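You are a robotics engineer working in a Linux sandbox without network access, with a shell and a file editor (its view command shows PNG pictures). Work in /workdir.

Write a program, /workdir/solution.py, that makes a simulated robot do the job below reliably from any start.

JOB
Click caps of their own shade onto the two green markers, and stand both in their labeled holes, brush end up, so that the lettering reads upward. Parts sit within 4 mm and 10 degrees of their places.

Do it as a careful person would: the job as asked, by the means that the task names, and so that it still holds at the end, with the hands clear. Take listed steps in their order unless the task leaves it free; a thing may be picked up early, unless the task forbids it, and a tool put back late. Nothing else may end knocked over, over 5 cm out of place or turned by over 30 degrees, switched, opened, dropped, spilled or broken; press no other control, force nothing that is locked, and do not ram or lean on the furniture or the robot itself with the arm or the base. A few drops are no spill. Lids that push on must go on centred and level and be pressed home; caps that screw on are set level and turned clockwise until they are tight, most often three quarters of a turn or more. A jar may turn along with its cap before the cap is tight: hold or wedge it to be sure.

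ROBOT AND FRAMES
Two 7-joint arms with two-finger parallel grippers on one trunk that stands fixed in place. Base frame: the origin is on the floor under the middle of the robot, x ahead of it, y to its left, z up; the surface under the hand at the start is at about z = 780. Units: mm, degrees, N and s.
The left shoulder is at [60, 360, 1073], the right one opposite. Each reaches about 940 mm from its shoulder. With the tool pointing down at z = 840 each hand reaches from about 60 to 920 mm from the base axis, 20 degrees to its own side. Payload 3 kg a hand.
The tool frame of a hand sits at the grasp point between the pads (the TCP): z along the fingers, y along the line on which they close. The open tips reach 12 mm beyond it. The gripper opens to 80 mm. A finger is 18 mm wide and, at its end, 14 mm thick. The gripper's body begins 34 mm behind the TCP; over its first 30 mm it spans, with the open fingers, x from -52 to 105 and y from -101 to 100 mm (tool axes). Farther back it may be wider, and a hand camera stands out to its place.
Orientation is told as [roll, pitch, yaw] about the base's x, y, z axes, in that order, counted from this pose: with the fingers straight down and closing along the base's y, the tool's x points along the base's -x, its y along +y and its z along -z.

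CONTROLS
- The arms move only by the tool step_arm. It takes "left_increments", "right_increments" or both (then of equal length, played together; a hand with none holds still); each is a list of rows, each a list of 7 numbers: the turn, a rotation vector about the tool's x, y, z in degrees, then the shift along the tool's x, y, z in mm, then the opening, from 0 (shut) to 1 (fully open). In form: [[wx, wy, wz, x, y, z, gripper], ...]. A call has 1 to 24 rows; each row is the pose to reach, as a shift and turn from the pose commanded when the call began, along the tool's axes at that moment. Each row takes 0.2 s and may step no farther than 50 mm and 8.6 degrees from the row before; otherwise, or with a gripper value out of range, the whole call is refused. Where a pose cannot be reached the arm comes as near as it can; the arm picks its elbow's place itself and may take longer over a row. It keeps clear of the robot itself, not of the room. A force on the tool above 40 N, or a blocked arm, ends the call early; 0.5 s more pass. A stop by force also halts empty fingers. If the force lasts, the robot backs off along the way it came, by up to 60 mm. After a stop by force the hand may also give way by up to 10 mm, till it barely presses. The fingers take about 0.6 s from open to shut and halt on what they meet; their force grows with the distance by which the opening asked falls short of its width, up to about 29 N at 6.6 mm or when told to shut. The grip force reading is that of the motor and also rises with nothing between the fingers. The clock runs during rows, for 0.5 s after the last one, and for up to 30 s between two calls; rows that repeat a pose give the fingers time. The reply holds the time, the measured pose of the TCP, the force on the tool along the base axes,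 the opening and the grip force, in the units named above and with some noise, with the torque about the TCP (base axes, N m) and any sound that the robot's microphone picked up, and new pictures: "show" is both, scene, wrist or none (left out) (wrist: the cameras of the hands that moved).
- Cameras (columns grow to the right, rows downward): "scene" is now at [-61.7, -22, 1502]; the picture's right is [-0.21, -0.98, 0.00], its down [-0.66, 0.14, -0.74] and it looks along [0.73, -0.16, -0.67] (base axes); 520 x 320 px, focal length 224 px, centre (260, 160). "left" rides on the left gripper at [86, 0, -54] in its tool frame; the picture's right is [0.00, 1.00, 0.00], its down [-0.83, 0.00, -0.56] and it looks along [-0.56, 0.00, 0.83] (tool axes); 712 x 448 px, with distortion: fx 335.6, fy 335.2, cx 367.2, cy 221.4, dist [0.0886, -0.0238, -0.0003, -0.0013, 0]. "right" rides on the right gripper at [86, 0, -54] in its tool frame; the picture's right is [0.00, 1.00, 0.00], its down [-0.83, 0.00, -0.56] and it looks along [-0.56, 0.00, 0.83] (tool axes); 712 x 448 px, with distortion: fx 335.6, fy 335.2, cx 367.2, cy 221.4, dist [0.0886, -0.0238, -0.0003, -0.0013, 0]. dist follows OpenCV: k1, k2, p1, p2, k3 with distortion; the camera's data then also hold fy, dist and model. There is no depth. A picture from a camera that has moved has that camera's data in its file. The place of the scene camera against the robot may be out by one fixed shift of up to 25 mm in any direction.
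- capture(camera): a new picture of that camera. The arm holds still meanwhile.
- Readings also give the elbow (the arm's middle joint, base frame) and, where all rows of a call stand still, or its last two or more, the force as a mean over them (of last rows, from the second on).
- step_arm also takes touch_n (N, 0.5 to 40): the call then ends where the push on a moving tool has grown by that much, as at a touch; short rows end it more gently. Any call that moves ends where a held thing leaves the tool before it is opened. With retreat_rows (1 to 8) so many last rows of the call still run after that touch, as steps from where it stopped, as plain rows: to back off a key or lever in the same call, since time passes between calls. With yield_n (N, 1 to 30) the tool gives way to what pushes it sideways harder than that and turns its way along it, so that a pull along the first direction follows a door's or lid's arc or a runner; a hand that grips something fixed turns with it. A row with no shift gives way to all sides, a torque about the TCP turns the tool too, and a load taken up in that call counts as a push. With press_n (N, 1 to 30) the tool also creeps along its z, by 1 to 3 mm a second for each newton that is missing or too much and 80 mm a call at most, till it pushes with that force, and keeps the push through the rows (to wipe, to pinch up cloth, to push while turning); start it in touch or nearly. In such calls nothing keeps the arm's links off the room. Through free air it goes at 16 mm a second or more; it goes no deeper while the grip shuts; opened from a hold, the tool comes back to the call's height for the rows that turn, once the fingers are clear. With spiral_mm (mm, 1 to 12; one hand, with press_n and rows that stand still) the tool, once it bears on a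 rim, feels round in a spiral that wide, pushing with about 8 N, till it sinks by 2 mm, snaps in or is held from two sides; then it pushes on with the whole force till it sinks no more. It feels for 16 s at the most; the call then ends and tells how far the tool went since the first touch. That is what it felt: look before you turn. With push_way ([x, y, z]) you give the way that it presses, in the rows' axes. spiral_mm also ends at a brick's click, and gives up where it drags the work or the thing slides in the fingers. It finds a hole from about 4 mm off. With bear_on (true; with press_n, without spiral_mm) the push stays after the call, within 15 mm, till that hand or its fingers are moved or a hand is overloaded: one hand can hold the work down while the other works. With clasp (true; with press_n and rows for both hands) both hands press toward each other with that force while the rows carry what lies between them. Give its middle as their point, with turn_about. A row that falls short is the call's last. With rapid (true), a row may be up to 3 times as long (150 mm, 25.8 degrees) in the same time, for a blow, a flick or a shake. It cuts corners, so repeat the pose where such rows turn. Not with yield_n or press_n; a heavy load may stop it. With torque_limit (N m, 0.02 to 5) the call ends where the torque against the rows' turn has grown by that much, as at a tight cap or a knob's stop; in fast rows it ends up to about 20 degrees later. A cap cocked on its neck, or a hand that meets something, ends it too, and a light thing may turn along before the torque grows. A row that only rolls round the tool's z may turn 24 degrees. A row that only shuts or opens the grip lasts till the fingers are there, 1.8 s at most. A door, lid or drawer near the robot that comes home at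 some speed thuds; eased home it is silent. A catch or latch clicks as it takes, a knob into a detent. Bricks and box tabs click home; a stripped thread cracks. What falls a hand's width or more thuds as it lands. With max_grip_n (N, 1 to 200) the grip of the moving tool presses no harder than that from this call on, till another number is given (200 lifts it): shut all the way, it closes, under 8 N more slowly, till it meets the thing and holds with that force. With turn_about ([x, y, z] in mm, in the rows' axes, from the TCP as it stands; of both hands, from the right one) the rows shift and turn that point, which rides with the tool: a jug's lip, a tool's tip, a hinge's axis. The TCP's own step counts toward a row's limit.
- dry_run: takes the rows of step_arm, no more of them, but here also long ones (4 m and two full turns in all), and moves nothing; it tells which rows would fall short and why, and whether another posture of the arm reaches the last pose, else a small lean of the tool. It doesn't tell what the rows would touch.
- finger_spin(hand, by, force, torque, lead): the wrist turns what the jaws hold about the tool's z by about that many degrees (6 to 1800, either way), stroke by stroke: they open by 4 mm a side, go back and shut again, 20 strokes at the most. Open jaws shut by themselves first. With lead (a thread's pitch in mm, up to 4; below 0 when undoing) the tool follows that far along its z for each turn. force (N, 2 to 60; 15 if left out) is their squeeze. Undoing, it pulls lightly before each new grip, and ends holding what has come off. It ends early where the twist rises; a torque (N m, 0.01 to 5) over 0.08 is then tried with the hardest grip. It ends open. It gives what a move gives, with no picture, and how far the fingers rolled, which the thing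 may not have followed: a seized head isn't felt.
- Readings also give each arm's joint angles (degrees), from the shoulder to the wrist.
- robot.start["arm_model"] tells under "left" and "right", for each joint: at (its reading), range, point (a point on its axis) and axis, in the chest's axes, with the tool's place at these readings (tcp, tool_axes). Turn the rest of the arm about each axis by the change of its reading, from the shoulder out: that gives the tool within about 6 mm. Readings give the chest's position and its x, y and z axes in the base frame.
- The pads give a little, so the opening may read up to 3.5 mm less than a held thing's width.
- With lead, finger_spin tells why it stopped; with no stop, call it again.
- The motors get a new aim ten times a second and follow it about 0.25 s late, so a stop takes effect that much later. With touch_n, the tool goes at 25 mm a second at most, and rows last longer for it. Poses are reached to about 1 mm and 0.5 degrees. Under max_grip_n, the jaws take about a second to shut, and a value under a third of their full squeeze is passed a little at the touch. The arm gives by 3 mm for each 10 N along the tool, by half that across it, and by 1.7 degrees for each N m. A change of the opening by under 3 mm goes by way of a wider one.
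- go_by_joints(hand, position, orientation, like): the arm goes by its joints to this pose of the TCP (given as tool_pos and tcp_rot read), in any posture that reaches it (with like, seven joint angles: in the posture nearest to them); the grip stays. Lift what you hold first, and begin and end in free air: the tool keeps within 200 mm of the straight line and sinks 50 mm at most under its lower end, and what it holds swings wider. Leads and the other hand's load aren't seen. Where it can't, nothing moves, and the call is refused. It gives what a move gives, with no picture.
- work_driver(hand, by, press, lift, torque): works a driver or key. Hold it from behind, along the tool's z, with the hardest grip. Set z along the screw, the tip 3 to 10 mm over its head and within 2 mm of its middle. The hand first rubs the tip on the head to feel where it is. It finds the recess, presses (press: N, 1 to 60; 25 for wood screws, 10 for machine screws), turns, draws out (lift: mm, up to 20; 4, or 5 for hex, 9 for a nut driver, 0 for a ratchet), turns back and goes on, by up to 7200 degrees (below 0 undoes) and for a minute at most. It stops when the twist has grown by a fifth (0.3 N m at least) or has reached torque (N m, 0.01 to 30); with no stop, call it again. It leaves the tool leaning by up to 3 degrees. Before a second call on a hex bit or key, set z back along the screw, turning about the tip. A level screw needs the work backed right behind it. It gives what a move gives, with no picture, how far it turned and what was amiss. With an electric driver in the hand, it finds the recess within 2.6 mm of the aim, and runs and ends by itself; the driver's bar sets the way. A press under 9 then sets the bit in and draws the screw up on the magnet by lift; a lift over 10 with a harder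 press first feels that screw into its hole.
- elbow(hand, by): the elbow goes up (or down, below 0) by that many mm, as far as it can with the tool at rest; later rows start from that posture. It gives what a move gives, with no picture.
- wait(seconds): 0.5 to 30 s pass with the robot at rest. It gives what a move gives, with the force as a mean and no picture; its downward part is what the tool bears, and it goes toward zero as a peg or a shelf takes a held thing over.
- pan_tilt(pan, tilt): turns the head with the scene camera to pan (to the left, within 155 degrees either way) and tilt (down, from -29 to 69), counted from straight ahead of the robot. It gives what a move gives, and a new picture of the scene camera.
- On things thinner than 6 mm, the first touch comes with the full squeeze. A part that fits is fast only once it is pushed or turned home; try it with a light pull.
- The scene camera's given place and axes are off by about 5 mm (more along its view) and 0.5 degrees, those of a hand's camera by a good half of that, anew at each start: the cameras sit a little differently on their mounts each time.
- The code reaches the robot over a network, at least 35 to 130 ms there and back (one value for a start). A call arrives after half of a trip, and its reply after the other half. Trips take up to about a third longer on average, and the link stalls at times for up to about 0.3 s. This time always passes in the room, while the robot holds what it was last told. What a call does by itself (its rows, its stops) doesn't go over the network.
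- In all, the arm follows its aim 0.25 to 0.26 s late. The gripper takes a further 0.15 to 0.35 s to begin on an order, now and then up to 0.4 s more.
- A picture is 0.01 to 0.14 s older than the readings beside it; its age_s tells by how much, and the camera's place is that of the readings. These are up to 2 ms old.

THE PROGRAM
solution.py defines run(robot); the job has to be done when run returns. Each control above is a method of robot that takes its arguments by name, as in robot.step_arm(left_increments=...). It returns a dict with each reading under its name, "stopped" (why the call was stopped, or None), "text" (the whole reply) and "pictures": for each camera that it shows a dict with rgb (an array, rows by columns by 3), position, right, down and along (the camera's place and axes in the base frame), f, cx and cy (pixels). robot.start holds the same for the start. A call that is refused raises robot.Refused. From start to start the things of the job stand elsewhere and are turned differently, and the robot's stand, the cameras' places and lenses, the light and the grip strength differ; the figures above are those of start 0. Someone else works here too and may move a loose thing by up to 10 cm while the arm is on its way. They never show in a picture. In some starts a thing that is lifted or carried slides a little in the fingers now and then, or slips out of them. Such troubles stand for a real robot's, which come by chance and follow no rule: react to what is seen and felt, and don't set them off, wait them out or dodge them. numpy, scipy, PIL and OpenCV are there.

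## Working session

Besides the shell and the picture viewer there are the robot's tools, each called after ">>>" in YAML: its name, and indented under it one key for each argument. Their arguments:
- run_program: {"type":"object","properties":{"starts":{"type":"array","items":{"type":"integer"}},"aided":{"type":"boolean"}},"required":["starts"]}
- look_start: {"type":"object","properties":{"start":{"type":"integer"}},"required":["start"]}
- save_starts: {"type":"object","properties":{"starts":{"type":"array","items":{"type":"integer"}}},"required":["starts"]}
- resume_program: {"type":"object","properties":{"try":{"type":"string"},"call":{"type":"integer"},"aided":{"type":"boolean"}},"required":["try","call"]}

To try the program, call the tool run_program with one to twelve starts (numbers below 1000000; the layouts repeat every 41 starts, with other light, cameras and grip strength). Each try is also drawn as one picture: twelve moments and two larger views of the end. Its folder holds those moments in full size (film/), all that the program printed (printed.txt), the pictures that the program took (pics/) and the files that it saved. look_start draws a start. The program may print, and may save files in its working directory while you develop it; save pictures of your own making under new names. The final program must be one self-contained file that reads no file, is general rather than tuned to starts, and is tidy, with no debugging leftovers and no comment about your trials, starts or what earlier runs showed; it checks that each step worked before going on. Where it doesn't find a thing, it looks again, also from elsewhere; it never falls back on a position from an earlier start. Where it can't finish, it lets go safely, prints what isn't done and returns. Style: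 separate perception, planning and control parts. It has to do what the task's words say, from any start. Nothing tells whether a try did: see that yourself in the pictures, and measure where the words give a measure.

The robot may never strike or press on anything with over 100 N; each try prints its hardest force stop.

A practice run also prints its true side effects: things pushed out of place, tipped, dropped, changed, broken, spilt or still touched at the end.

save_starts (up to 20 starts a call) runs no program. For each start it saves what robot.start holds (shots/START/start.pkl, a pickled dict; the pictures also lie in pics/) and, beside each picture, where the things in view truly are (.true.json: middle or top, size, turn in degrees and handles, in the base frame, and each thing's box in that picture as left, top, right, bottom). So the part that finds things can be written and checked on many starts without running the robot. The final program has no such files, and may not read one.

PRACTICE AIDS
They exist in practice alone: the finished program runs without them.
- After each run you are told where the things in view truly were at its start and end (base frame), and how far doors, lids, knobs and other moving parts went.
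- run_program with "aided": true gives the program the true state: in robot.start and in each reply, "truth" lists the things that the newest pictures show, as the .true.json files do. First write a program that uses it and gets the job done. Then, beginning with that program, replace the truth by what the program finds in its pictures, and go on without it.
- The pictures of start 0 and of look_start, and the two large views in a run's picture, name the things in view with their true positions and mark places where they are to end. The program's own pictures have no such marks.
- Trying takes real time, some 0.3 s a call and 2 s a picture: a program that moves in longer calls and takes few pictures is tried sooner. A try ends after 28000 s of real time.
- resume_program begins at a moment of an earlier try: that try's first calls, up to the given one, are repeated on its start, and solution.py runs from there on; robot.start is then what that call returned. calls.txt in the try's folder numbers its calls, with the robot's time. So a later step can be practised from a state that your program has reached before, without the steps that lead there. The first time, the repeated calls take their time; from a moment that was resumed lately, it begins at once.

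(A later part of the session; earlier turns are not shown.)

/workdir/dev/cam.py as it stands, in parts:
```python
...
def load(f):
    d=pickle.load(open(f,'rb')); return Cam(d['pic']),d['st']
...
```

View /workdir/v/a.png

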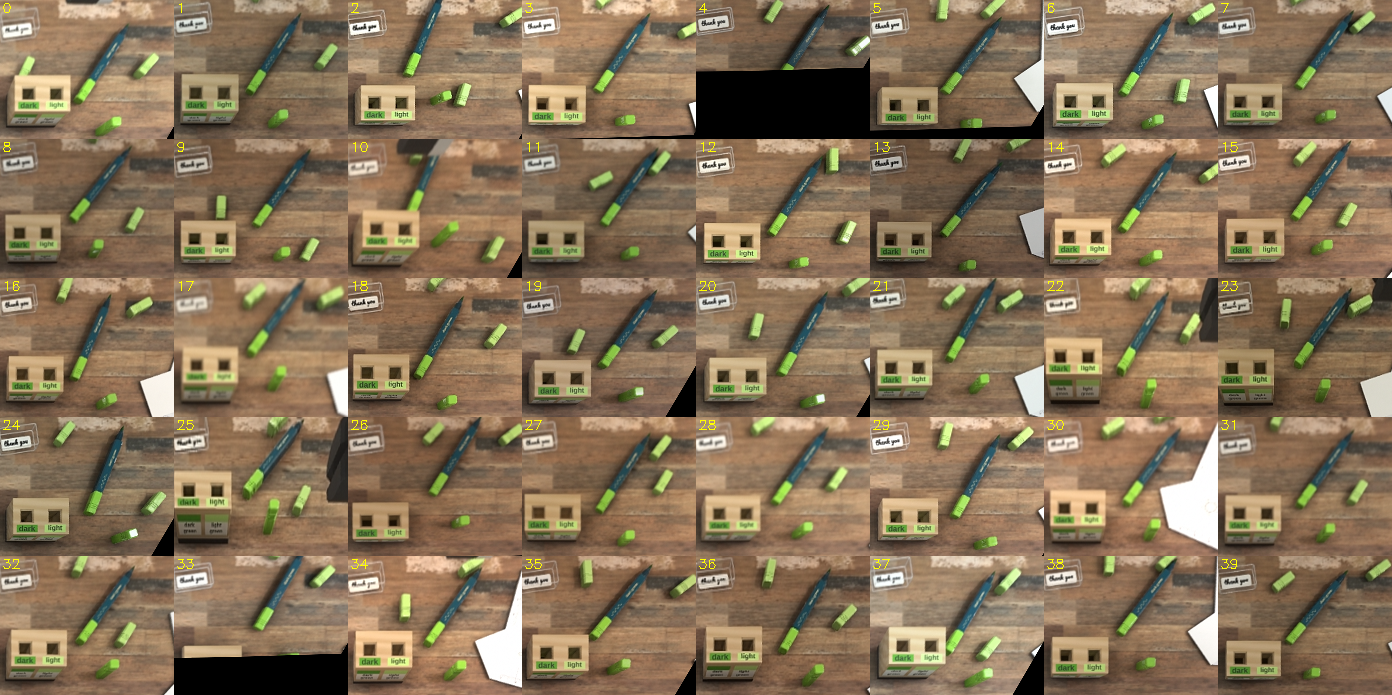

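```bash
cd /workdir; mkdir -p src; cat > src/a_geometry.py <<'E'
"""Cap the two green markers and stand them, brush end up, in their labeled holes.

One hand holds a marker while the other clicks on caps of its shade. Each capped marker is
laid on bare table; then they are taken up again near the brush end and lowered into the stand.
Units are mm, degrees and N. Poses are 4 x 4 matrices, in the base frame unless said otherwise.
"""
import itertools
import warnings
from dataclasses import dataclass, field

import cv2
import numpy as np
from scipy.ndimage import gaussian_filter1d, map_coordinates
from scipy.spatial.transform import Rotation

HANDS = ("left", "right")
OTHER = {"left": "right", "right": "left"}
SIDE = {"left": 1, "right": -1}
UP = np.array([0.0, 0.0, 1.0])
TOOL_DOWN = np.diag([-1.0, 1.0, -1.0])
TABLE_Z = 780.0

# A part's x runs along it: toward a cap's mouth, toward a marker's brush end.
BARREL_HALF, BARREL_RADIUS = 44.0, 6.5
CAP_HALF, CAP_RADIUS = 17.5, 6.75
NECK_END = 62.5
NIB_END = {1: 72.0, -1: 69.0}
CAPPED_HALF = BARREL_HALF + 2 * CAP_HALF

# The stand's origin is the middle of its top; x runs along the row of holes, y toward the labels.
STAND_HALF, STAND_HEIGHT = (40.0, 26.0), 46.0
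HOLE_PITCH, HOLE_HALF, HOLE_DEPTH = 20.0, 10.0, 40.0


# ---------------------------------------------------------------- geometry

def unit(v):
    v = np.asarray(v, float)
    return v / np.linalg.norm(v, axis=-1, keepdims=True)


def pose(position=(0, 0, 0), rotation=np.eye(3)):
    T = np.eye(4)
    T[:3, :3], T[:3, 3] = rotation, position
    return T


def shift(x=0.0, y=0.0, z=0.0):
    return pose((x, y, z))


def turn(x=0.0, y=0.0, z=0.0):
    """Rotation given as a rotation vector in degrees."""
    return pose(rotation=cv2.Rodrigues(np.radians(np.array([x, y, z], float)))[0])


def frame(position, x, z):
    """Pose with the given x axis and its z axis as near to z as that allows."""
    x = unit(x)
    y = unit(np.cross(z, x))
    return pose(position, np.c_[x, y, np.cross(x, y)])


def inverse(T):
    return pose(-T[:3, :3].T @ T[:3, 3], T[:3, :3].T)


def carry(T, points):
    return np.asarray(points, float) @ T[:3, :3].T + T[:3, 3]


def rotation_vector(R):
    return np.degrees(Rotation.from_matrix(R).as_rotvec())


def gap(A, B):
    """Distance and angle between two poses."""
    return (np.linalg.norm(A[:3, 3] - B[:3, 3]),
            np.linalg.norm(rotation_vector(A[:3, :3].T @ B[:3, :3])))


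def tool_pose(position, angles):
    return pose(position, Rotation.from_euler("xyz", angles, degrees=True).as_matrix() @ TOOL_DOWN)


def tool_angles(T):
    with warnings.catch_warnings():
        warnings.simplefilter("ignore")
        return Rotation.from_matrix(T[:3, :3] @ TOOL_DOWN).as_euler("xyz", degrees=True)

E
cat > src/b1_camera.py <<'E'

# ---------------------------------------------------------------- perception: cameras

class View:
    """One picture, with its camera's pose and the colour maps that the parts show up in."""

    def __init__(self, picture, camera, gain=(1, 1, 1), tool=None, opening=0.0):
        self.rgb = np.asarray(picture["rgb"], np.float32) * np.asarray(gain, np.float32)
        self.camera, self.tool, self.opening = camera, tool, opening
        self.f = picture["f"]
        self.matrix = np.array([[self.f, 0, picture["cx"]],
                                [0, picture.get("fy", self.f), picture["cy"]], [0, 0, 1]], float)
        self.dist = np.array(picture.get("dist", np.zeros(5)), float)

    def project(self, points):
        q = (np.asarray(points, float) - self.camera[:3, 3]) @ self.camera[:3, :3]
        depth = np.maximum(q[..., 2], 1.0)
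        x, y = q[..., 0] / depth, q[..., 1] / depth
        k1, k2, p1, p2, k3 = self.dist
        r = np.minimum(x * x + y * y, 2.0)
        radial = 1 + r * (k1 + r * (k2 + r * k3))
        u = x * radial + 2 * p1 * x * y + p2 * (r + 2 * x * x)
        v = y * radial + 2 * p2 * x * y + p1 * (r + 2 * y * y)
        return np.stack([u, v], -1) * self.matrix[[0, 1], [0, 1]] + self.matrix[:2, 2]

    def on_plane(self, pixels, z):
        flat = cv2.undistortPoints(np.asarray(pixels, float).reshape(-1, 1, 2), self.matrix, self.dist)
        rays = np.c_[flat.reshape(-1, 2), np.ones(len(flat))] @ self.camera[:3, :3].T
        eye = self.camera[:3, 3]
        return eye + rays * ((z - eye[2]) / np.minimum(rays[:, 2], -1e-3))[:, None]

    def scale(self, point):
        """Pixels per mm at a point."""
        return self.f / max((point - self.camera[:3, 3]) @ self.camera[:3, 2], 20.0)


def sample(image, pixels):
    return map_coordinates(image, [pixels[..., 1], pixels[..., 0]], order=1, mode="nearest")


def find_edges(image, pixels, normals, reach):
    """Along each normal, the offset of the steepest fall within reach, and its height."""
    offsets = np.arange(-reach - 3, reach + 3.01, 0.5)
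    profile = sample(image, pixels[:, None] + offsets[:, None] * normals[:, None])
    fall = -gaussian_filter1d(profile, 1.6, axis=1, order=1)
    near = np.exp(-0.5 * (offsets / (1.3 * reach)) ** 2) * (np.abs(offsets) <= reach)
    k = np.clip(np.argmax(fall * near, axis=1), 1, len(offsets) - 2)
    a, b, c = (fall[np.arange(len(k)), k + i] for i in (-1, 0, 1))
    peak = np.clip(0.5 * (a - c) / np.minimum(a - 2 * b + c, -1e-9), -1, 1)
    return offsets[k] + 0.5 * peak, np.maximum(b, 0)


def robust_step(residual, params, sigma, weight, width):
    """One Gauss-Newton step with outliers damped; the params' prior is 0 +- sigma."""
    r = residual(params)
    J = np.stack([residual(params + 0.01 * e) - r for e in np.eye(len(params))], 1) / 0.01
    w = weight / (1 + (r / width) ** 2)
    prior = width ** 2 / np.asarray(sigma, float) ** 2
    return params - np.linalg.solve(J.T @ (J * w[:, None]) + np.diag(prior), J.T @ (w * r) + prior * params)


def pad_edges(opening):
    """Points on the edges of the dark finger pads (tool frame), with tangents and outward normals."""
    edges = []
    for s in (-1, 1):
        y = opening / 2
        edges += [([8.65, s * (y + 9.42 - 0.012 * z), z], [0, 0, 1], [0, s, 0]) for z in np.linspace(-3, 7, 10)]
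        edges += [([x, s * (y + 8.05), -5.8], [1, 0, 0], [0, s, 0]) for x in np.linspace(-6, 6, 8)]
        edges += [([8.65, s * (y + d), 9.5], [0, 1, 0], [0, 0, 1]) for d in np.linspace(2.5, 7, 6)]
        edges += [([-8.0, s * (y + d), -5.8], [0, 1, 0], [-1, 0, 0]) for d in np.linspace(1.5, 6, 6)]
    return np.array(edges, float).transpose(1, 0, 2)


def calibrate(picture, tool, opening):
    """A hand camera's true pose in the tool frame and its white balance, from the open fingers.

    Also returns the share of the pads' outline that was found.
    """
    given = inverse(tool) @ pose(picture["position"], np.c_[picture["right"], picture["down"], picture["along"]])
    given[:3, :3] = Rotation.from_matrix(given[:3, :3]).as_matrix()
    view = View(picture, given)
    grey = view.rgb.mean(2)
    points, tangents, outward = pad_edges(opening)

    def pixels(params, where=points):
        view.camera = given @ shift(*params[:3]) @ turn(z=params[3])
        return view.project(where)

    zero = np.zeros(4)
    normals = unit((pixels(zero, points + 0.1 * tangents) - pixels(zero))[:, ::-1] * [1, -1])
    normals *= np.sign(((pixels(zero, points + 0.1 * outward) - pixels(zero)) * normals).sum(1))[:, None]
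    dark = -np.log(cv2.GaussianBlur(grey, (0, 0), 1.5) + 15)

    def contrast(params):
        at = pixels(params)
        return np.clip(sample(dark, at - 3 * normals) - sample(dark, at + 3 * normals), -0.3, 0.7).mean()

    across = np.arange(-7, 7.1, 1.0)
    params = max((np.array([x, y, z, 0]) for x in across for y in across for z in np.arange(-15, 15.1, 2.5)),
                 key=contrast)
    for reach in (5, 3, 2, 2):
        at = pixels(params)
        offset, height = find_edges(dark if reach > 2 else -grey, at, normals, reach)
        found = at + offset[:, None] * normals
        weight = np.minimum(height / np.median(height), 1)
        for _ in range(3):
            params = robust_step(lambda p: ((pixels(p) - found) * normals).sum(1), params,
                                 (5, 5, 10, 0.5), weight, reach / 4)
    share = np.mean(np.abs(((pixels(params) - found) * normals).sum(1)) < 1)
    flanks = [[x, s * (opening / 2 + 7.8 - 0.12 * z), z] for s in (-1, 1) for x in (-3, 0, 3) for z in (-11, -14, -17)]
    white = np.array([np.median(sample(view.rgb[..., c], view.project(flanks))) for c in range(3)])
    return view.camera, white.mean() / white, share

E
cat > t_cal.py <<'E'
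import pickle,json,time,glob
exec(open('src/a_geometry.py').read()+open('src/b1_camera.py').read())
np.set_printoptions(precision=2,suppress=True,linewidth=200)
out={};t=time.time();ims=[]
for s in range(40):
    st=pickle.load(open(f'shots/{s}/start.pkl','rb')); line=f'{s:2d} '
    for h in HANDS:
        T=tool_pose(st[h+'_tool_pos'],st[h+'_tcp_rot'])
        M,g,sh=calibrate(st['pictures'][h],T,st[h+'_grip_width']); out[s,h]=(M,g)
        line+=f'{M[:3,3]-[86,0,-54]} {g} {sh:.2f} | '
    if s<12 or sh<.8: print(line)
print(time.time()-t); pickle.dump(out,open('cal.pkl','wb'))
A=np.array([m[:3,3] for m,g in out.values()]); print(A.mean(0),A.std(0),A.min(0),A.max(0))
A=np.array([g for m,g in out.values()]); print(A.mean(0),A.std(0),A.min(0),A.max(0))
E
python3 t_cal.py
```

```text
 0 [ 0.81  1.18 -4.23] [1.01 0.99 1.01] 1.00 | [-1.94  2.44  2.79] [0.97 0.99 1.05] 0.97 | 
 1 [-0.71 -0.42  3.5 ] [1.02 0.98 1.  ] 1.00 | [-0.67 -2.65  0.63] [0.98 0.99 1.03] 1.00 | 
 2 [-0.4   0.95 -4.18] [1.   0.98 1.02] 1.00 | [-2.5   2.44  4.46] [0.98 0.99 1.04] 0.97 | 
 3 [-2.47  1.11  2.37] [0.98 0.99 1.03] 1.00 | [-2.17  2.13 -0.76] [1.   0.99 1.02] 1.00 | 
 4 [1.15 1.23 1.8 ] [0.99 0.99 1.02] 0.97 | [ 0.3  -0.98  0.37] [0.93 1.   1.08] 1.00 | 
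 5 [-1.28 -0.44  0.73] [0.99 0.98 1.03] 1.00 | [ 1.41  3.28 -8.62] [0.96 0.98 1.06] 1.00 | 
 6 [-7.58  1.18  6.11] [1.03 0.99 0.99] 0.98 | [1.41 0.93 0.11] [1.   0.98 1.02] 0.98 | 
 7 [-3.57 -1.91  2.86] [1.01 0.99 1.01] 1.00 | [ 5.09  0.01 -5.37] [0.98 0.98 1.04] 1.00 | 
 8 [-0.8  -0.12  0.75] [0.99 0.99 1.02] 1.00 | [-0.87  1.29 -2.9 ] [0.99 0.98 1.03] 1.00 | 
 9 [-1.19 -0.06 -0.24] [0.97 0.98 1.05] 1.00 | [ 2.99 -0.88  2.72] [0.98 0.99 1.03] 0.95 | 
10 [-1.08 -2.75  1.23] [0.94 0.99 1.08] 1.00 | [ 0.24 -1.69 -3.26] [0.95 0.99 1.07] 0.88 | 
11 [ 0.74 -0.17  1.03] [1.01 0.98 1.01] 1.00 | [1.65 0.73 2.  ] [0.99 0.99 1.02] 0.92 | 
17 [0.77 0.92 1.63] [0.97 0.99 1.05] 0.98 | [-3.96  1.63  4.14] [0.97 0.98 1.05] 0.78 | 
82.94740772247314
[ 85.77  -0.14 -53.78] [2.51 1.74 2.97] [ 78.42  -3.54 -62.62] [ 91.09   5.25 -47.54]
[0.98 0.99 1.04] [0.02 0.01 0.02] [0.93 0.97 0.98] [1.05 1.01 1.08]
```

```bash
cd /workdir; python3 - <<'E'
s=open('src/b1_camera.py').read()
s=s.replace('''    def contrast(params):
        at = pixels(params)
        return np.clip(sample(dark, at - 3 * normals) - sample(dark, at + 3 * normals), -0.3, 0.7).mean()

    across = np.arange(-7, 7.1, 1.0)
    params = max((np.array([x, y, z, 0]) for x in across for y in across for z in np.arange(-15, 15.1, 2.5)),
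                 key=contrast)
''','''    across = np.arange(-8, 8.1, 1.0)
    shifts = np.array(list(itertools.product(across, across, np.arange(-15, 15.1, 2.5))))
    at = pixels(zero, points - (shifts @ given[:3, :3].T)[:, None])
    contrast = np.clip(sample(dark, at - 3 * normals) - sample(dark, at + 3 * normals), -0.3, 0.7)
    params = np.r_[shifts[contrast.mean(1).argmax()], 0]
''')
s=s.replace('''        return self.f / max((point - self.camera[:3, 3]) @ self.camera[:3, 2], 20.0)

''','''        return self.f / max((point - self.camera[:3, 3]) @ self.camera[:3, 2], 20.0)

    def inside(self, pixels, margin=4):
        size = np.array(self.rgb.shape[1::-1])
        return np.all((pixels >= margin) & (pixels <= size - 1 - margin), axis=-1)

    @cached_property
    def chroma(self):
        """Linear measures of greenness (caps, nibs) and blueness (barrels), for exact edges."""
        r, g, b = self.rgb.transpose(2, 0, 1)
        return {"green": g - (r + b) / 2, "teal": (g + b) / 2 - r}

    @cached_property
    def likeness(self):
        """From 0 to 1, how much each pixel looks like a cap or nib, and like a barrel."""
        r, g, b = cv2.GaussianBlur(self.rgb, (0, 0), 0.6).transpose(2, 0, 1)
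        cool = (g + b) / 2
        return {"green": ramp((g - (r + b) / 2) / (g + 15), 0.08, 0.2) * ramp((g - r) / (g + 15), -0.02, 0.05)
                * ramp((r - b) / (g + 15), -0.08, 0.02),
                "teal": ramp((cool - r) / (cool + 15), 0.08, 0.22) * ramp(cool, 190, 150)
                * ramp((b - r) / (cool + 15), 0.05, 0.15) * ramp((g - r) / (cool + 15), 0.02, 0.1)}

    @cached_property
    def fingers(self):
        """The pixels that the hand's own fingers cover."""
        mask = np.zeros(self.rgb.shape[:2], np.uint8)
        for s, (low, high) in itertools.product((-1, 1), FINGER_SECTIONS):
            corners = [[x * half, s * (self.opening / 2 + y), z]
                       for z, half, *ys in (low, high) for x in (-1, 1) for y in ys]
            hull = cv2.convexHull(self.project(carry(self.tool, corners)).astype(np.int32))
            cv2.fillConvexPoly(mask, hull, 1)
        return cv2.dilate(mask, np.ones((5, 5), np.uint8))


def ramp(values, zero, one):
    return np.clip((values - zero) / (one - zero), 0, 1)

''')
s=s.replace('''class View:''','''# A finger as two frusta, each section given as z, half width, inner and outer y beyond the opening.
FINGER_SECTIONS = (((11, 9, 0, 14), (-6, 9, 0, 16)), ((-6, 9, 8, 17), (-36, 11, 12, 28)))


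class View:''')
open('src/b1_camera.py','w').write(s)
s=open('src/a_geometry.py').read()
s=s.replace("from dataclasses import dataclass, field\n","from dataclasses import dataclass, field\nfrom functools import cached_property\n")
open('src/a_geometry.py','w').write(s)
E
cat > src/b2_fit.py <<'E'

# ---------------------------------------------------------------- perception: fitting outlines

def square(x, radius, chamfer):
    a, b = radius, radius - chamfer
    return [[x, y, z] for y, z in ((a, -b), (a, b), (b, a), (-b, a), (-a, b), (-a, -b), (-b, -a), (b, -a))]


def disc(x, radius):
    return [[x, radius * np.cos(t), radius * np.sin(t)] for t in np.arange(12) * np.pi / 6]


def cap_corners(mouth, way):
    """A cap with its mouth at x = mouth and its closed end further along way."""
    back = mouth + way * 2 * CAP_HALF
    return np.array(square(mouth, CAP_RADIUS, 2.4) + square(back - way * 1.2, CAP_RADIUS, 2.4)
                    + square(back, CAP_RADIUS - 1.0, 2.0))


def cap_shape():
    """A shape is a list of convex pieces, each a colour and its corners."""
    return [("green", cap_corners(CAP_HALF, -1))]


def marker_shape(capped=(), nibs=True):
    pieces = [("teal", np.array(square(-BARREL_HALF, BARREL_RADIUS, 1.5) + square(BARREL_HALF, BARREL_RADIUS, 1.5)))]
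    for end in (1, -1):
        if end in capped:
            pieces.append(("green", cap_corners(end * BARREL_HALF, end)))
            continue
        pieces.append(("teal", np.array(disc(end * BARREL_HALF, 4.9) + disc(end * 55.5, 4.9)
                                        + disc(end * 60.0, 3.2) + disc(end * NECK_END, 2.4))))
        if nibs:
            tip = NIB_END[end]
            pieces.append(("green", np.array(disc(end * NECK_END, 1.9) + disc(end * (tip - 3), 1.2)
                                             + disc(end * tip, 0.3))))
    return pieces


def within(hull, pixels):
    sides = np.roll(hull, -1, 0) - hull
    offsets = pixels[:, None] - hull
    return np.all(sides[:, 0] * offsets[..., 1] - sides[:, 1] * offsets[..., 0] >= 0, axis=1)


def outline(shape, T, view, hidden=None):
    """Points on the visible outline of a shape (in its own frame), their pixels, normals and colours."""
    hulls, lines = [], []
    for k, (colour, corners) in enumerate(shape):
        pixels = view.project(carry(T, corners))
        order = cv2.convexHull(pixels.astype(np.float32), returnPoints=False)[:, 0]
        hulls.append(pixels[order])
        lines += [(k, corners[a], corners[b]) for a, b in zip(order, np.roll(order, -1))]
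    eye = carry(inverse(T), view.camera[:3, 3])
    for k, (colour, corners) in enumerate(shape):
        if k and colour == "green" and abs(corners[0, 0]) == BARREL_HALF:
            for a, b in zip(corners[:8], np.roll(corners[:8], -1, 0)):
                if unit((a + b) * [0, 1, 1]) @ unit(eye - a) > 0.3:
                    lines.append((-k, *((a, b) if a[0] < 0 else (b, a))))
    starts, ends = (np.array([line[i] for line in lines]) for i in (1, 2))
    counts = np.round(np.linalg.norm(ends - starts, axis=1) / 1.2).astype(int)
    line = np.repeat(np.arange(len(lines)), counts)
    share = np.concatenate([(np.arange(n) + 0.5) / max(n, 1) for n in counts])
    along = (ends - starts)[line]
    points = starts[line] + share[:, None] * along
    piece = np.array([k for k, _, _ in lines])[line]
    pixels = view.project(carry(T, points))
    tangents = view.project(carry(T, points + 0.1 * unit(along))) - pixels
    normals = unit(tangents[:, ::-1] * [1, -1] + 1e-9)
    keep = view.inside(pixels)
    for k, hull in enumerate(hulls):
        keep &= (piece < 0) | (piece == k) | ~within(hull, pixels + normals)
    if hidden is not None:
        keep &= sample(hidden, pixels) == 0
    colours = np.array([colour for colour, _ in shape])[np.abs(piece)]
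    return points[keep], pixels[keep], normals[keep], colours[keep]


def outline_score(shape, T, sights):
    """From -1 to 1: how well the shape's colours fill its outline and end there."""
    scores = []
    for view, hidden in sights:
        _, pixels, normals, colours = outline(shape, T, view, hidden)
        step = max(1.5, 0.7 * view.scale(T[:3, 3])) * normals
        for colour, image in view.likeness.items():
            on = colours == colour
            scores += list(sample(image, (pixels - step)[on]) - sample(image, (pixels + step)[on]))
    return np.sum(scores) / max(len(scores), 40)


def fit_shape(shape, place, sigma, sights, reaches=(5, 3, 2, 1, 1), params=None):
    """Moves a shape, whose pose is place(params), until its outline lies on the edges seen.

    sights are pairs of a view and the mask of what is hidden in it; reaches are in mm.
    Returns the params and their score.
    """
    params = np.zeros(len(sigma)) if params is None else np.array(params, float)
    for reach in reaches:
        T, terms = place(params), []
        for view, hidden in sights:
            points, pixels, normals, colours = outline(shape, T, view, hidden)
            span = max(reach * view.scale(T[:3, 3]), 1.5)
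            for colour in set(colours):
                on = colours == colour
                exact = reach < 1
                offset, height = find_edges((view.chroma if exact else view.likeness)[colour],
                                            pixels[on], normals[on], span)
                weight = np.minimum(height / (3.0 if exact else 0.1), 1) ** 2
                terms.append((view, points[on], pixels[on] + offset[:, None] * normals[on], normals[on], weight))
        if not terms:
            break

        def residual(p):
            T = place(p)
            return np.concatenate([((view.project(carry(T, points)) - found) * normals).sum(1)
                                   for view, points, found, normals, _ in terms])

        for _ in range(2):
            params = robust_step(residual, params, sigma, np.concatenate([t[4] for t in terms]), max(span / 2, 0.8))
    return params, outline_score(shape, place(params), sights)

E
cat > dev/viz.py <<'E'
def draw(view,items,k=2,box=None):
    im=cv2.resize(np.clip(view.rgb,0,255).astype(np.uint8),None,fx=k,fy=k,interpolation=cv2.INTER_CUBIC)
    allp=[]
    for shape,T,hid in items:
        _,px,n,col=outline(shape,T,view,hid); allp+=list(px)
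        for u,m,c in zip(px,n,col):
            a=np.round((u+.5)*k-.5).astype(int); cv2.line(im,tuple(a),tuple(np.round(a+m*3).astype(int)),(255,0,0) if c=='green' else (255,255,0),1)
    if box and allp:
        c=(np.min(allp,0)+np.max(allp,0))/2*k; im=cv2.getRectSubPix(im,box,tuple(map(float,c)))
    return im
def save(f,im): cv2.imwrite(f,np.ascontiguousarray(im[...,::-1]))
def tile(ims,cols):
    h=max(i.shape[0] for i in ims); w=max(i.shape[1] for i in ims); M=np.zeros((-(-len(ims)//cols)*h,cols*w,3),np.uint8)
    for k,i in enumerate(ims): r,c=divmod(k,cols); M[r*h:r*h+i.shape[0],c*w:c*w+i.shape[1]]=i
    return M
def label(im,t): cv2.putText(im,t,(3,14),0,.45,(0,0,0),3); cv2.putText(im,t,(3,14),0,.45,(255,255,255),1); return im
E
cat > t_fit.py <<'E'
import pickle,json,time,glob
exec(''.join(open(f).read() for f in ['src/a_geometry.py','src/b1_camera.py','src/b2_fit.py','dev/viz.py']))
np.set_printoptions(precision=2,suppress=True,linewidth=200)
cal=pickle.load(open('cal.pkl','rb'))
def L(pat,s=1):
    f=glob.glob(pat)[0]; d=pickle.load(open(f,'rb')); h='left' if '_left_' in f else 'right'; st=d['st']
    T=tool_pose(st[h+'_tool_pos'],st[h+'_tcp_rot']); M,g=cal[s,h]
    return View(d['pic'],T@M,g,T,st[h+'_grip_width'])
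ims=[]
def tab(v,shape,c,yaw,tag,stand=False):
    T0=shift(*c)@turn(z=yaw)@(turn(y=90) if stand else np.eye(4))
    pl=lambda p:shift(*(np.array(c)+p[:3]))@turn(z=yaw+p[3])@(turn(y=90) if stand else np.eye(4))
    t=time.time()
    p,sc=fit_shape(shape,pl,(20,20,10,20),[(v,v.fingers)]); p2,sc2=fit_shape(shape,pl,(20,20,10,20),[(v,v.fingers)],(.7,.5),p)
    print(tag,p,round(sc,2),p2,round(sc2,2),round(time.time()-t,2)); ims.append(draw(v,[(shape,pl(p2),v.fingers)],2,(460,900)))
def hand(v,shape,tag,p0):
    pl=lambda p:v.tool@shift(p[0],p[3],p[1]+6)@turn(y=p[2])@turn(z=p[4])
    p,sc=fit_shape(shape,pl,(20,10,20,.5,.5),[(v,None)]); p2,sc2=fit_shape(shape,pl,(20,10,20,.5,.5),[(v,None)],(.7,.5),p)
    print(tag,p,round(sc,2),p2,round(sc2,2)); ims.append(draw(v,[(shape,pl(p2),None)],2,(280,900)))
R='runs/004_start1/snap_'
tab(L(R+'02*'),marker_shape([-1]),[663-12.6,141+8.2,786.5],-33,'dark')
tab(L(R+'08*'),marker_shape(),[586+3.6,-204+14.5,790.5],256,'light')
tab(L(R+'06*'),cap_shape(),[640,70,786.7],-36,'lbc')
tab(L(R+'07*'),cap_shape(),[749,174,786.7],-33,'lfc')
tab(L(R+'03*'),cap_shape(),[536,152,797.5],-87,'dbc',True)
ims=[ims[0][:,80:380]]
hand(L('runs/005_start1/snap_02*'),marker_shape(),'held0',0)
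hand(L('runs/005_start1/snap_03*'),marker_shape(),'held1',0)
hand(L('runs/006_start1/snap_05*'),marker_shape(),'near',0)
hand(L('runs/006_start1/snap_02*'),cap_shape(),'cap0',0)
hand(L('runs/006_start1/snap_03*'),cap_shape(),'cap1',0)
hand(L('runs/006_start1/snap_04*'),cap_shape(),'capnear',0)
save('v/a.png',np.hstack([ims[i] for i in(0,1,3,4,6)]))
E
python3 t_fit.py
```

```text
dark [-0.13  0.02  0.61  0.  ] 0.72 [ 0.4  -0.45  2.27  0.14] 0.73 0.14
light [-0.6  -0.17 -1.36  0.34] 0.85 [-0.73 -0.63 -1.73  0.37] 0.84 0.13
lbc [-0.65 -1.03  1.85  0.06] 0.91 [ 0.02 -0.23  0.83  0.25] 0.83 0.08
lfc [0.11 0.19 0.45 0.17] 0.99 [0.11 0.11 0.64 0.19] 0.98 0.07
dbc [-1.95 -0.12  2.47 -0.02] 0.96 [-1.88 -0.12  2.22  0.12] 0.94 0.08
held0 [-1.28  5.1   3.44  0.37 -0.92] 0.45 [-0.02  2.74  3.34 -0.   -0.44] 0.39
held1 [-1.3   3.73  1.84  0.16 -0.56] 0.53 [ 0.13  1.61 -0.27 -0.1  -0.23] 0.5
near [-1.64  7.83  5.4  -0.11  0.24] 0.45 [ 0.23  5.43  6.59 -0.14  0.17] 0.45
cap0 [10.21 -3.61  7.06 -0.06 -0.42] 0.86 [ 6.86 -1.27  3.96 -0.05 -0.03] 0.79
cap1 [ 8.09 -1.99  5.03  0.02 -0.21] 0.96 [ 6.88 -1.09  3.49 -0.06 -0.01] 0.93
capnear [ 4.65  0.54  2.92 -0.33  0.22] 0.69 [ 6.49 -0.76  3.17 -0.17  0.15] 0.64
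```

View /workdir/v/a.png

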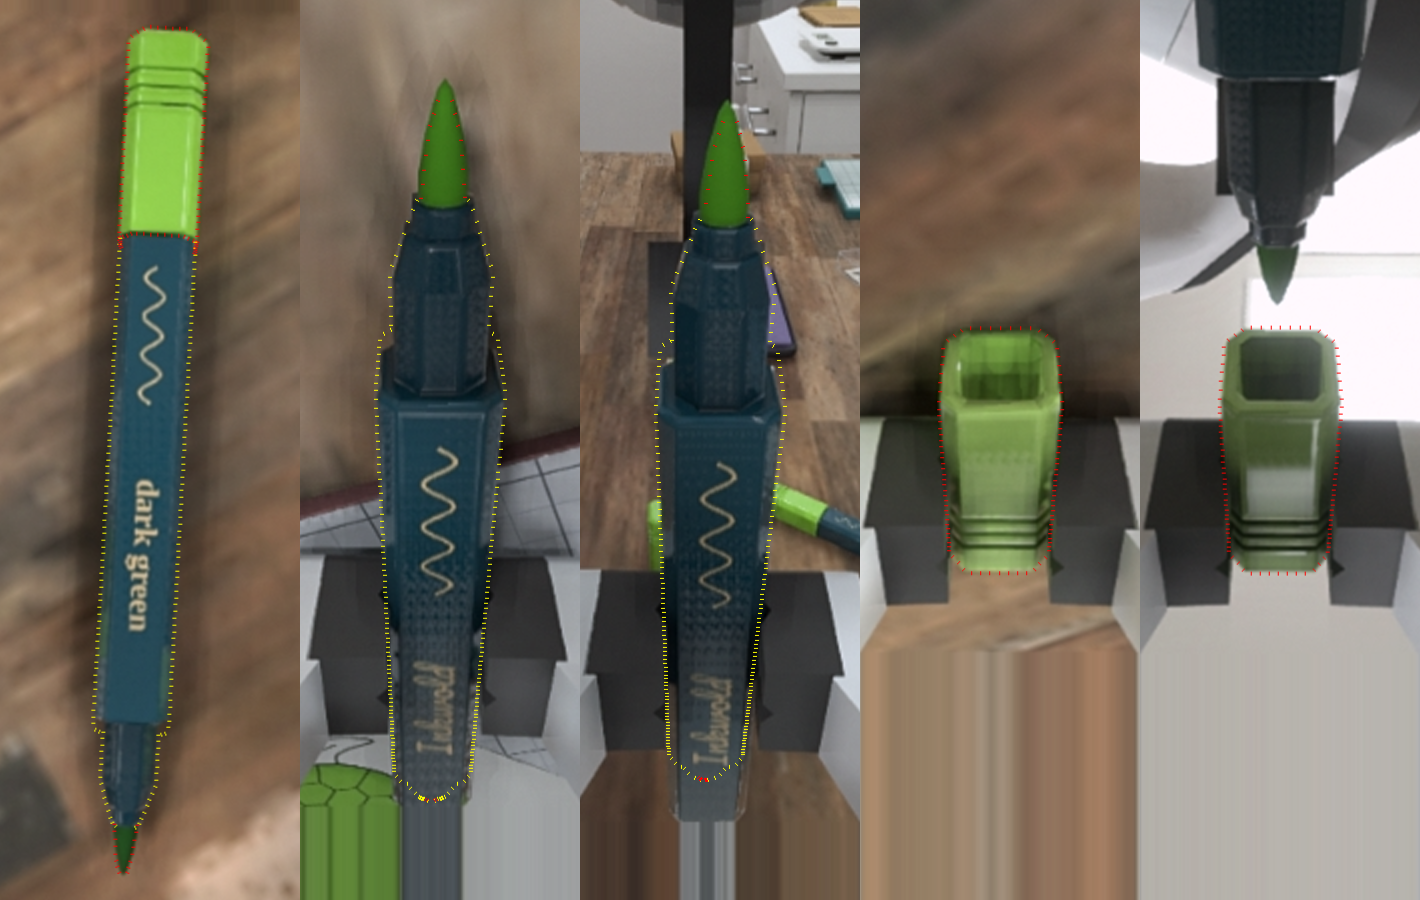

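```bash
cd /workdir; cat > src/b3_detect.py <<'E'

# ---------------------------------------------------------------- perception: finding the parts

@dataclass(eq=False)
class Part:
    """A cap, a marker or the stand, as last seen."""
    kind: str
    pose: np.ndarray
    score: float = 0.0
    paleness: float = 0.0
    capped: set = field(default_factory=set)
    shade: str = ""
    directed: bool = False

    @property
    def shape(self):
        return {"cap": cap_shape, "stand": stand_shape}.get(self.kind, lambda: marker_shape(self.capped))()

    @property
    def position(self):
        return self.pose[:3, 3]

    @property
    def upright(self):
        return abs(self.pose[2, 0]) > 0.8

    def flip(self):
        self.pose = self.pose @ turn(z=180)
        self.capped = {-end for end in self.capped}


def stand_shape():
    """The two green labels on the stand's top."""
    return [("green", np.array([[s * HOLE_PITCH + x, y, 0] for x in (-15.3, 15.3) for y in (12.6, 23.4)]))
            for s in (-1, 1)]


def blobs(view, colour, z):
    """Middle, direction, length and width on the plane at height z of each patch of a colour."""
    mask = cv2.morphologyEx((view.likeness[colour] > 0.5).astype(np.uint8), cv2.MORPH_CLOSE, np.ones((3, 3), np.uint8))
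    for contour in cv2.findContours(mask, cv2.RETR_EXTERNAL, cv2.CHAIN_APPROX_NONE)[0]:
        if len(contour) >= 12:
            points = view.on_plane(contour[:, 0], z)[:, :2].astype(np.float32)
            middle, (a, b), angle = cv2.minAreaRect(points)
            if np.hypot(*middle) < WORK_RADIUS:
                yield np.r_[middle, z], angle + (90 if b > a else 0), max(a, b), min(a, b)


def fit_resting(part, views, reaches=(5, 3, 2, 1), height=3.0):
    """Refines the pose of a part that rests on something: its place, its heading and a little its height."""
    start = part.pose

    def place(p):
        return shift(*(start[:3, 3] + p[:3])) @ turn(z=p[3]) @ pose(rotation=start[:3, :3])

    sights = [(view, view.fingers) for view in views]
    params, part.score = fit_shape(part.shape, place, (20, 20, height, 20), sights, reaches)
    part.pose = place(params)
    return part


def in_sight(part, view):
    """The share of a part that is in the picture and not behind the fingers."""
    pixels = view.project(carry(part.pose, np.vstack([corners for _, corners in part.shape])))
    return np.mean(view.inside(pixels) & (sample(view.fingers, pixels) == 0))


def colours_at(view, T, points):
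    pixels = view.project(carry(T, points))
    return np.stack([sample(view.rgb[..., c], pixels) for c in range(3)], -1)


def paleness(view, shape, T):
    """Blue over green on the green pieces of a shape, leaving out glare: higher for the light shade."""
    mask = np.zeros(view.rgb.shape[:2], np.uint8)
    for colour, corners in shape:
        if colour == "green":
            cv2.fillConvexPoly(mask, cv2.convexHull(np.round(view.project(carry(T, corners))).astype(np.int32)), 1)
    rgb = view.rgb[(cv2.erode(mask, np.ones((3, 3), np.uint8)) > 0) & (view.likeness["green"] > 0.5)]
    if len(rgb) < 3:
        return PALE
    rgb = rgb[rgb[:, 1] >= np.percentile(rgb[:, 1], 30)]
    return np.percentile(rgb[:, 2] / rgb[:, 1], 30)


def find_markers(view):
    """Markers whose ends each show a green cap or a green nib."""
    found = []
    for middle, angle, length, width in blobs(view, "teal", TABLE_Z + BARREL_RADIUS):
        if not (60 < length < 160 and 7 < width < 32):
            continue
        T = shift(*middle) @ turn(z=angle)
        guesses = [Part("marker", T @ shift(9.0 * sum(capped)), capped=set(capped))
                   for capped in ((), (1,), (-1,), (1, -1))]
        best = max((fit_resting(guess, [view], (8, 5, 3, 2, 1)) for guess in guesses), key=lambda m: m.score)
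        tips = [[[end * x, y, 0] for x in range(62, 72) for y in (-1, 0, 1)] for end in (1, -1)]
        green = np.sort(sample(view.likeness["green"], view.project(carry(best.pose, tips))), axis=1)[:, -4]
        if best.score > 0.45 and green.min() > 0.4 and in_sight(best, view) > 0.95:
            best.paleness = paleness(view, best.shape[:1] + [p for p in best.shape[1:] if not best.capped
                                                             or len(p[1]) == 24], best.pose)
            found.append(best)
    return found


def find_caps(view):
    """Green things with the outline of a lying or standing cap."""
    found = []
    for middle, angle, length, width in blobs(view, "green", TABLE_Z + CAP_RADIUS):
        if not (12 < length < 100 and 8 < width < 55):
            continue
        raised = view.on_plane(view.project(middle), TABLE_Z + CAP_HALF)[0]
        guesses = [shift(*middle) @ turn(z=angle + a) for a in (0, -25, 25, 90)]
        guesses += [shift(*raised) @ turn(z=a) @ turn(y=90) for a in (0, 30, 60)]
        if length > 50:
            guesses += [shift(*(s * (length / 2 - 14) * turn(z=angle)[:3, 0])) @ T for T in guesses for s in (-1, 1)]
        fits = sorted((fit_resting(Part("cap", T), [view], (6, 3, 1.5)) for T in guesses), key=lambda c: -c.score)
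        for cap in fits:
            if (cap.score > 0.5 and in_sight(cap, view) > 0.95
                    and all(np.linalg.norm(cap.position - other.position) > 22 for other in found)):
                cap.paleness = paleness(view, cap.shape, cap.pose)
                found.append(cap)
    return found


def table_picture(view, image, z, middle, half, step):
    """A picture resampled on the level plane at height z, rows along x, and the points of its pixels."""
    x, y = np.meshgrid(*(np.arange(m - h, m + h, step) for m, h in zip(middle, half)), indexing="ij")
    points = np.stack([x, y, np.full_like(x, z)], -1)
    pixels = view.project(points).astype(np.float32)
    seen = view.inside(pixels) & (sample(view.fingers, pixels) == 0)
    return cv2.remap(image, pixels[..., 0], pixels[..., 1], cv2.INTER_LINEAR), seen, points


def find_stand(view):
    """The stand, by its two dark holes beside two green labels; x points to the dark shade's hole if directed."""
    top, step = TABLE_Z + STAND_HEIGHT, 2.0
    middle = view.on_plane([view.matrix[:2, 2]], top)[0]
    light = np.log(cv2.GaussianBlur(view.rgb[..., 0], (0, 0), 1) + 20)
    maps = [table_picture(view, image, top, middle, (350, 350), step) for image in (light, view.likeness["green"])]
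    grid = np.stack(np.meshgrid(*[np.arange(-46, 47, step)] * 2, indexing="ij"), -1)
    matches = []
    for angle in range(0, 360, 10):
        x, y = np.moveaxis(grid @ turn(z=angle)[:2, :2], -1, 0)
        x = np.abs(np.abs(x) - HOLE_PITCH)
        face = (x < 19) & (np.abs(y) < 25)
        hole, label = (x < 7) & (np.abs(y) < 7), (x < 15) & (np.abs(y - 18) < 5)
        wood = face & ~label & ((x > 10) | (np.abs(y) > 10))
        contrasts = [np.minimum(cv2.filter2D(image, -1, np.float32(a / a.sum() - b / b.sum())), limit)
                     for (image, _, _), a, b, limit in zip(maps, (wood, label), (hole, face & ~label), (1.5, 1))]
        match = np.maximum(contrasts[0], 0) * contrasts[1] * maps[0][1]
        matches.append((match.max(), angle, maps[0][2].reshape(-1, 3)[match.argmax()]))
    match, angle, position = max(matches, key=lambda m: m[0])
    stand = fit_resting(Part("stand", shift(*position) @ turn(z=angle)), [view], (4, 2, 1, 0.8), height=0.3)
    if match < 0.25 or stand.score < 0.4 or in_sight(stand, view) < 1:
        return []
    stand.match = match
    reds = [np.percentile(colours_at(view, stand.pose, [[s * HOLE_PITCH + x, y, 0] for x in range(-13, 14)
                                                        for y in (14, 18, 22)])[:, 0], 75) for s in (1, -1)]
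    stand.shade = "light" if reds[0] > reds[1] else "dark"
    return [stand]

E
python3 - <<'E'
s=open('/workdir/src/a_geometry.py').read()
s=s.replace("TABLE_Z = 780.0\n","TABLE_Z = 780.0\nWORK_RADIUS = 1050.0\n")
s=s.replace("CAPPED_HALF = BARREL_HALF + 2 * CAP_HALF\n","CAPPED_HALF = BARREL_HALF + 2 * CAP_HALF\nPALE = 0.44  # blue over green, midway between the two shades of cap\n")
open('/workdir/src/a_geometry.py','w').write(s)
E
cat > dev/load.py <<'E'
import pickle,json,time,glob,sys
exec(''.join(open(f).read() for f in sorted(glob.glob('src/[abc]*.py'))+['dev/viz.py']))
np.set_printoptions(precision=2,suppress=True,linewidth=200)
cal=pickle.load(open('cal.pkl','rb'))
def truth(s):
    T={}
    for c in ['scene','left','right']:
        for t in json.load(open(f'shots/{s}/pics/000_{c}.true.json'))['things']: T[t['name']]=t
    return T
def startview(s,h):
    st=pickle.load(open(f'shots/{s}/start.pkl','rb'))
    T=tool_pose(st[h+'_tool_pos'],st[h+'_tcp_rot']); M,g=cal[s,h]
    return View(st['pictures'][h],T@M,g,T,st[h+'_grip_width'])
E
cat > t_det.py <<'E'
exec(open('dev/load.py').read())
rows=[];t0=time.time()
for s in range(int(sys.argv[1]),int(sys.argv[2])):
    T=truth(s)
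    for h in HANDS:
        v=startview(s,h); line=f'{s} {h[0]}:'
        P=find_markers(v)+find_caps(v)+find_stand(v)
        for p in P:
            names=[n for n in T if (n.endswith(p.kind) )]
            n=min(names,key=lambda n:np.linalg.norm(np.array(T[n]['centre'])[:2]-p.position[:2])); d=np.linalg.norm(np.array(T[n]['centre'])[:2]-p.position[:2])
            ok=d<(22 if p.kind=='marker' else 9)
            nm=''.join(w[0] for w in n.split()) if ok else 'FALSE '+p.kind
            rel=(p.position-T['wooden marker stand']['centre'])[:2].round()
            rows.append((s,h,nm,p.score,p.paleness,d,p.upright,len(p.capped),v.scale(p.position),rel,getattr(p,'match',0),p.shade,p.pose[1,0]))
        for n in T:
            if n.endswith(('marker','cap','stand')) and not any(r[:3]==(s,h,''.join(w[0] for w in n.split())) for r in rows):
                c=np.array(T[n]['centre']); u=v.project(c)
                if v.inside(u,50) and u[1]<290: print('miss',s,h,n,u.round(),round(v.scale(c),2))
pickle.dump(rows,open(f'rows{sys.argv[1]}.pkl','wb')); print(time.time()-t0)
E
cat > t_sum.py <<'E'
import pickle,numpy as np
np.set_printoptions(precision=2,suppress=True,linewidth=200)
R=pickle.load(open('rows0.pkl','rb'))+pickle.load(open('rows20.pkl','rb'))
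for n in sorted({r[2] for r in R}):
    A=[r for r in R if r[2]==n]; q=lambda i:np.percentile([r[i] for r in A],[0,10,50,90,100])
    print(n,len(A),'score',q(3),'pale',q(4),'d',q(5),'upr',sum(r[6] for r in A),'capped',np.bincount([r[7] for r in A]))
    if n=='wms': print('  match',q(10),[(r[11],round(r[12])) for r in A].count(('dark',1)))
    if n.startswith('FALSE'): print([(r[0],r[1][0],*map(int,r[9]),float(round(r[3],2))) for r in A][:70])
E
export OMP_NUM_THREADS=1; (python3 t_det.py 0 20 & python3 t_det.py 20 40; wait) ; python3 t_sum.py
```

```text
miss 21 left dark green marker [231. 256.] 0.66
miss 21 left dark green fine tip cap [248. 219.] 0.72
miss 21 right light green marker [327. 180.] 0.8
miss 21 right dark green marker [525. 265.] 0.66
miss 22 right dark green marker [625. 216.] 0.78
miss 25 right light green marker [351. 256.] 0.76
miss 26 left dark green marker [237. 192.] 0.85
miss 26 left light green brush tip cap [172. 203.] 0.83
miss 26 right dark green marker [627. 102.] 1.04
miss 27 left light green fine tip cap [217. 248.] 0.8
miss 28 left dark green marker [200. 226.] 0.69
miss 29 right dark green marker [637. 140.] 0.83
miss 30 left light green marker [ 79. 213.] 0.74
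miss 30 left dark green marker [269. 276.] 0.65
miss 31 left dark green marker [242. 252.] 0.67
miss 31 left dark green fine tip cap [266. 218.] 0.72
miss 31 right dark green brush tip cap [601. 283.] 0.84
miss 32 left dark green marker [184. 265.] 0.75
miss 32 left dark green fine tip cap [207. 226.] 0.82
miss 32 right dark green marker [567. 224.] 0.75
miss 33 left dark green marker [172. 151.] 0.97
miss 33 right dark green marker [637. 210.] 0.93
miss 34 left dark green marker [204. 278.] 0.81
miss 34 left dark green fine tip cap [229. 237.] 0.88
miss 35 right dark green marker [499. 287.] 0.74
miss 35 right wooden marker stand [651. 224.] 0.9
miss 35 right dark green fine tip cap [551. 254.] 0.8
miss 36 left dark green marker [221. 278.] 0.67
miss 36 left dark green fine tip cap [237. 242.] 0.73
miss 36 right dark green fine tip cap [560. 204.] 0.76
miss 37 left dark green marker [137. 264.] 0.83
119.37645840644836
miss 0 left dark green marker [159. 270.] 0.79
miss 0 left light green fine tip cap [269. 251.] 0.82
miss 0 right dark green fine tip cap [611. 224.] 0.71
miss 1 left dark green marker [228. 255.] 0.78
miss 1 left dark green fine tip cap [251. 212.] 0.86
miss 2 right light green marker [264. 223.] 0.78
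miss 3 right dark green marker [629. 155.] 0.89
miss 4 left dark green marker [152.  79.] 1.15
miss 4 right dark green marker [649. 158.] 0.94
miss 5 right dark green marker [641. 150.] 0.91
miss 7 left light green brush tip cap [168. 211.] 0.75
miss 8 left dark green marker [278. 242.] 0.67
miss 11 left dark green marker [234. 196.] 0.81
miss 11 left light green brush tip cap [209. 211.] 0.79
miss 11 right dark green marker [638. 156.] 0.8
miss 12 right dark green marker [604. 244.] 0.77
miss 14 right dark green fine tip cap [547. 262.] 0.67
miss 15 left dark green marker [198. 224.] 0.87
miss 15 right dark green marker [625. 142.] 0.81
miss 17 right light green brush tip cap [534. 283.] 0.77
120.86742973327637
FALSE cap 64 score [0.5  0.52 0.71 0.96 0.98] pale [0.34 0.35 0.41 0.6  0.63] d [  9.25  10.36  87.67 114.3  204.19] upr 16 capped [64]
[(0, 'l', 55, 12, 0.6499999761581421), (0, 'r', 23, -97, 0.9800000190734863), (1, 'l', 27, -72, 0.8899999856948853), (1, 'l', 8, 14, 0.5600000023841858), (2, 'l', -9, 3, 0.6000000238418579), (3, 'l', -11, 16, 0.9200000166893005), (3, 'l', -9, -33, 0.8299999833106995), (5, 'l', -15, 5, 0.8199999928474426), (5, 'l', -16, 8, 0.5199999809265137), (5, 'l', -15, -41, 0.5899999737739563), (6, 'l', -1, 8, 0.7400000095367432), (7, 'l', 130, -174, 0.8700000047683716), (7, 'l', -6, 10, 0.800000011920929), (8, 'l', 7, 20, 0.5), (8, 'r', 40, -355, 0.5299999713897705), (9, 'l', 48, -91, 0.800000011920929), (9, 'l', -3, 18, 0.6100000143051147), (10, 'l', 78, -61, 0.5600000023841858), (11, 'l', 122, -161, 0.8999999761581421), (11, 'l', -5, 18, 0.7200000286102295), (12, 'l', -9, 15, 0.9100000262260437), (12, 'l', -8, -34, 0.6299999952316284), (12, 'r', 29, -89, 0.9399999976158142), (13, 'l', -7, 15, 0.8899999856948853), (14, 'l', 2, 6, 0.5799999833106995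), (14, 'r', 39, -407, 0.5099999904632568), (14, 'r', 36, -95, 0.949999988079071), (15, 'l', -2, 11, 0.8799999952316284), (16, 'l', 3, 11, 0.6299999952316284), (17, 'l', 62, -83, 0.800000011920929), (17, 'r', 133, -205, 0.9700000286102295), (17, 'r', 60, -94, 0.9700000286102295), (18, 'l', 1, 16, 0.6700000166893005), (19, 'l', -1, 1, 0.6700000166893005), (20, 'l', -2, 4, 0.6899999976158142), (21, 'l', 43, -82, 0.9300000071525574), (22, 'l', 76, -178, 0.550000011920929), (22, 'l', 33, -21, 0.5), (24, 'l', -1, 1, 0.550000011920929), (24, 'r', 35, -110, 0.9599999785423279), (25, 'l', 38, 24, 0.5), (25, 'l', 14, -148, 0.6600000262260437), (26, 'l', 135, -203, 0.8799999952316284), (26, 'l', -11, 20, 0.8799999952316284), (26, 'l', -11, -26, 0.7099999785423279), (26, 'r', 62, -389, 0.5299999713897705), (27, 'l', 116, -168, 0.8899999856948853), (27, 'l', 3, 22, 0.5799999833106995), (29, 'l', -3, 7, 0.6399999856948853), (31, 'l', 38, -84, 0.8199999928474426), (31, 'r', 53, -372, 0.5099999904632568), (32, 'l', 41, -81, 0.949999988079071), (32, 'l', 14, 6, 0.5600000023841858), (34, 'l', 39, -83, 0.9800000190734863), (34, 'l', 10, 11, 0.5400000214576721), (35, 'l', 2, 3, 0.5899999737739563), (35, 'r', 48, -84, 0.949999988079071), (36, 'l', 25, -91, 0.9800000190734863), (36, 'l', 16, 10, 0.5600000023841858), (36, 'r', 26, -102, 0.9800000190734863), (37, 'l', 113, -151, 0.5099999904632568), (37, 'r', -30, -101, 0.5799999833106995), (38, 'l', -6, 14, 0.8500000238418579), (39, 'l', -8, 13, 0.8899999856948853)]
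FALSE marker 3 score [0.48 0.48 0.51 0.64 0.67] pale [0.41 0.42 0.44 0.44 0.44] d [22.   22.29 23.44 24.11 24.27] upr 0 capped [3]
[(2, 'r', 23, -449, 0.5099999904632568), (21, 'r', -6, -401, 0.6700000166893005), (25, 'r', 51, -418, 0.47999998927116394)]
FALSE stand 1 score [0.42 0.42 0.42 0.42 0.42] pale [0. 0. 0. 0. 0.] d [718.39 718.39 718.39 718.39 718.39] upr 0 capped [1]
[(30, 'r', 17, -718, 0.41999998688697815)]
dgbtc 58 score [0.87 0.93 0.99 1.   1.  ] pale [0.3  0.32 0.34 0.39 0.41] d [0.29 0.69 2.01 4.42 7.16] upr 58 capped [58]
dgftc 45 score [0.72 0.81 0.93 0.97 0.99] pale [0.34 0.35 0.37 0.4  0.45] d [0.35 1.58 2.98 8.36 8.83] upr 0 capped [45]
dgm 34 score [0.58 0.62 0.73 0.82 0.84] pale [0.34 0.35 0.37 0.4  0.45] d [ 6.74  9.48 11.99 16.29 17.86] upr 0 capped [ 0 34]
lgbtc 69 score [0.71 0.81 0.96 0.98 1.  ] pale [0.54 0.56 0.57 0.6  0.64] d [0.49 1.14 3.48 6.8  8.6 ] upr 2 capped [69]
lgftc 68 score [0.64 0.92 0.98 0.99 1.  ] pale [0.55 0.56 0.58 0.6  0.63] d [0.45 1.47 2.97 6.84 8.08] upr 1 capped [68]
lgm 28 score [0.51 0.54 0.68 0.78 0.83] pale [0.26 0.33 0.44 0.51 0.53] d [13.61 15.11 17.36 19.84 21.53] upr 0 capped [28]
wms 40 score [0.76 0.91 0.96 0.97 0.98] pale [0. 0. 0. 0. 0.] d [0.21 0.37 1.02 1.77 4.45] upr 0 capped [40]
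  match [0.29 0.73 0.86 0.97 1.09] 40
```

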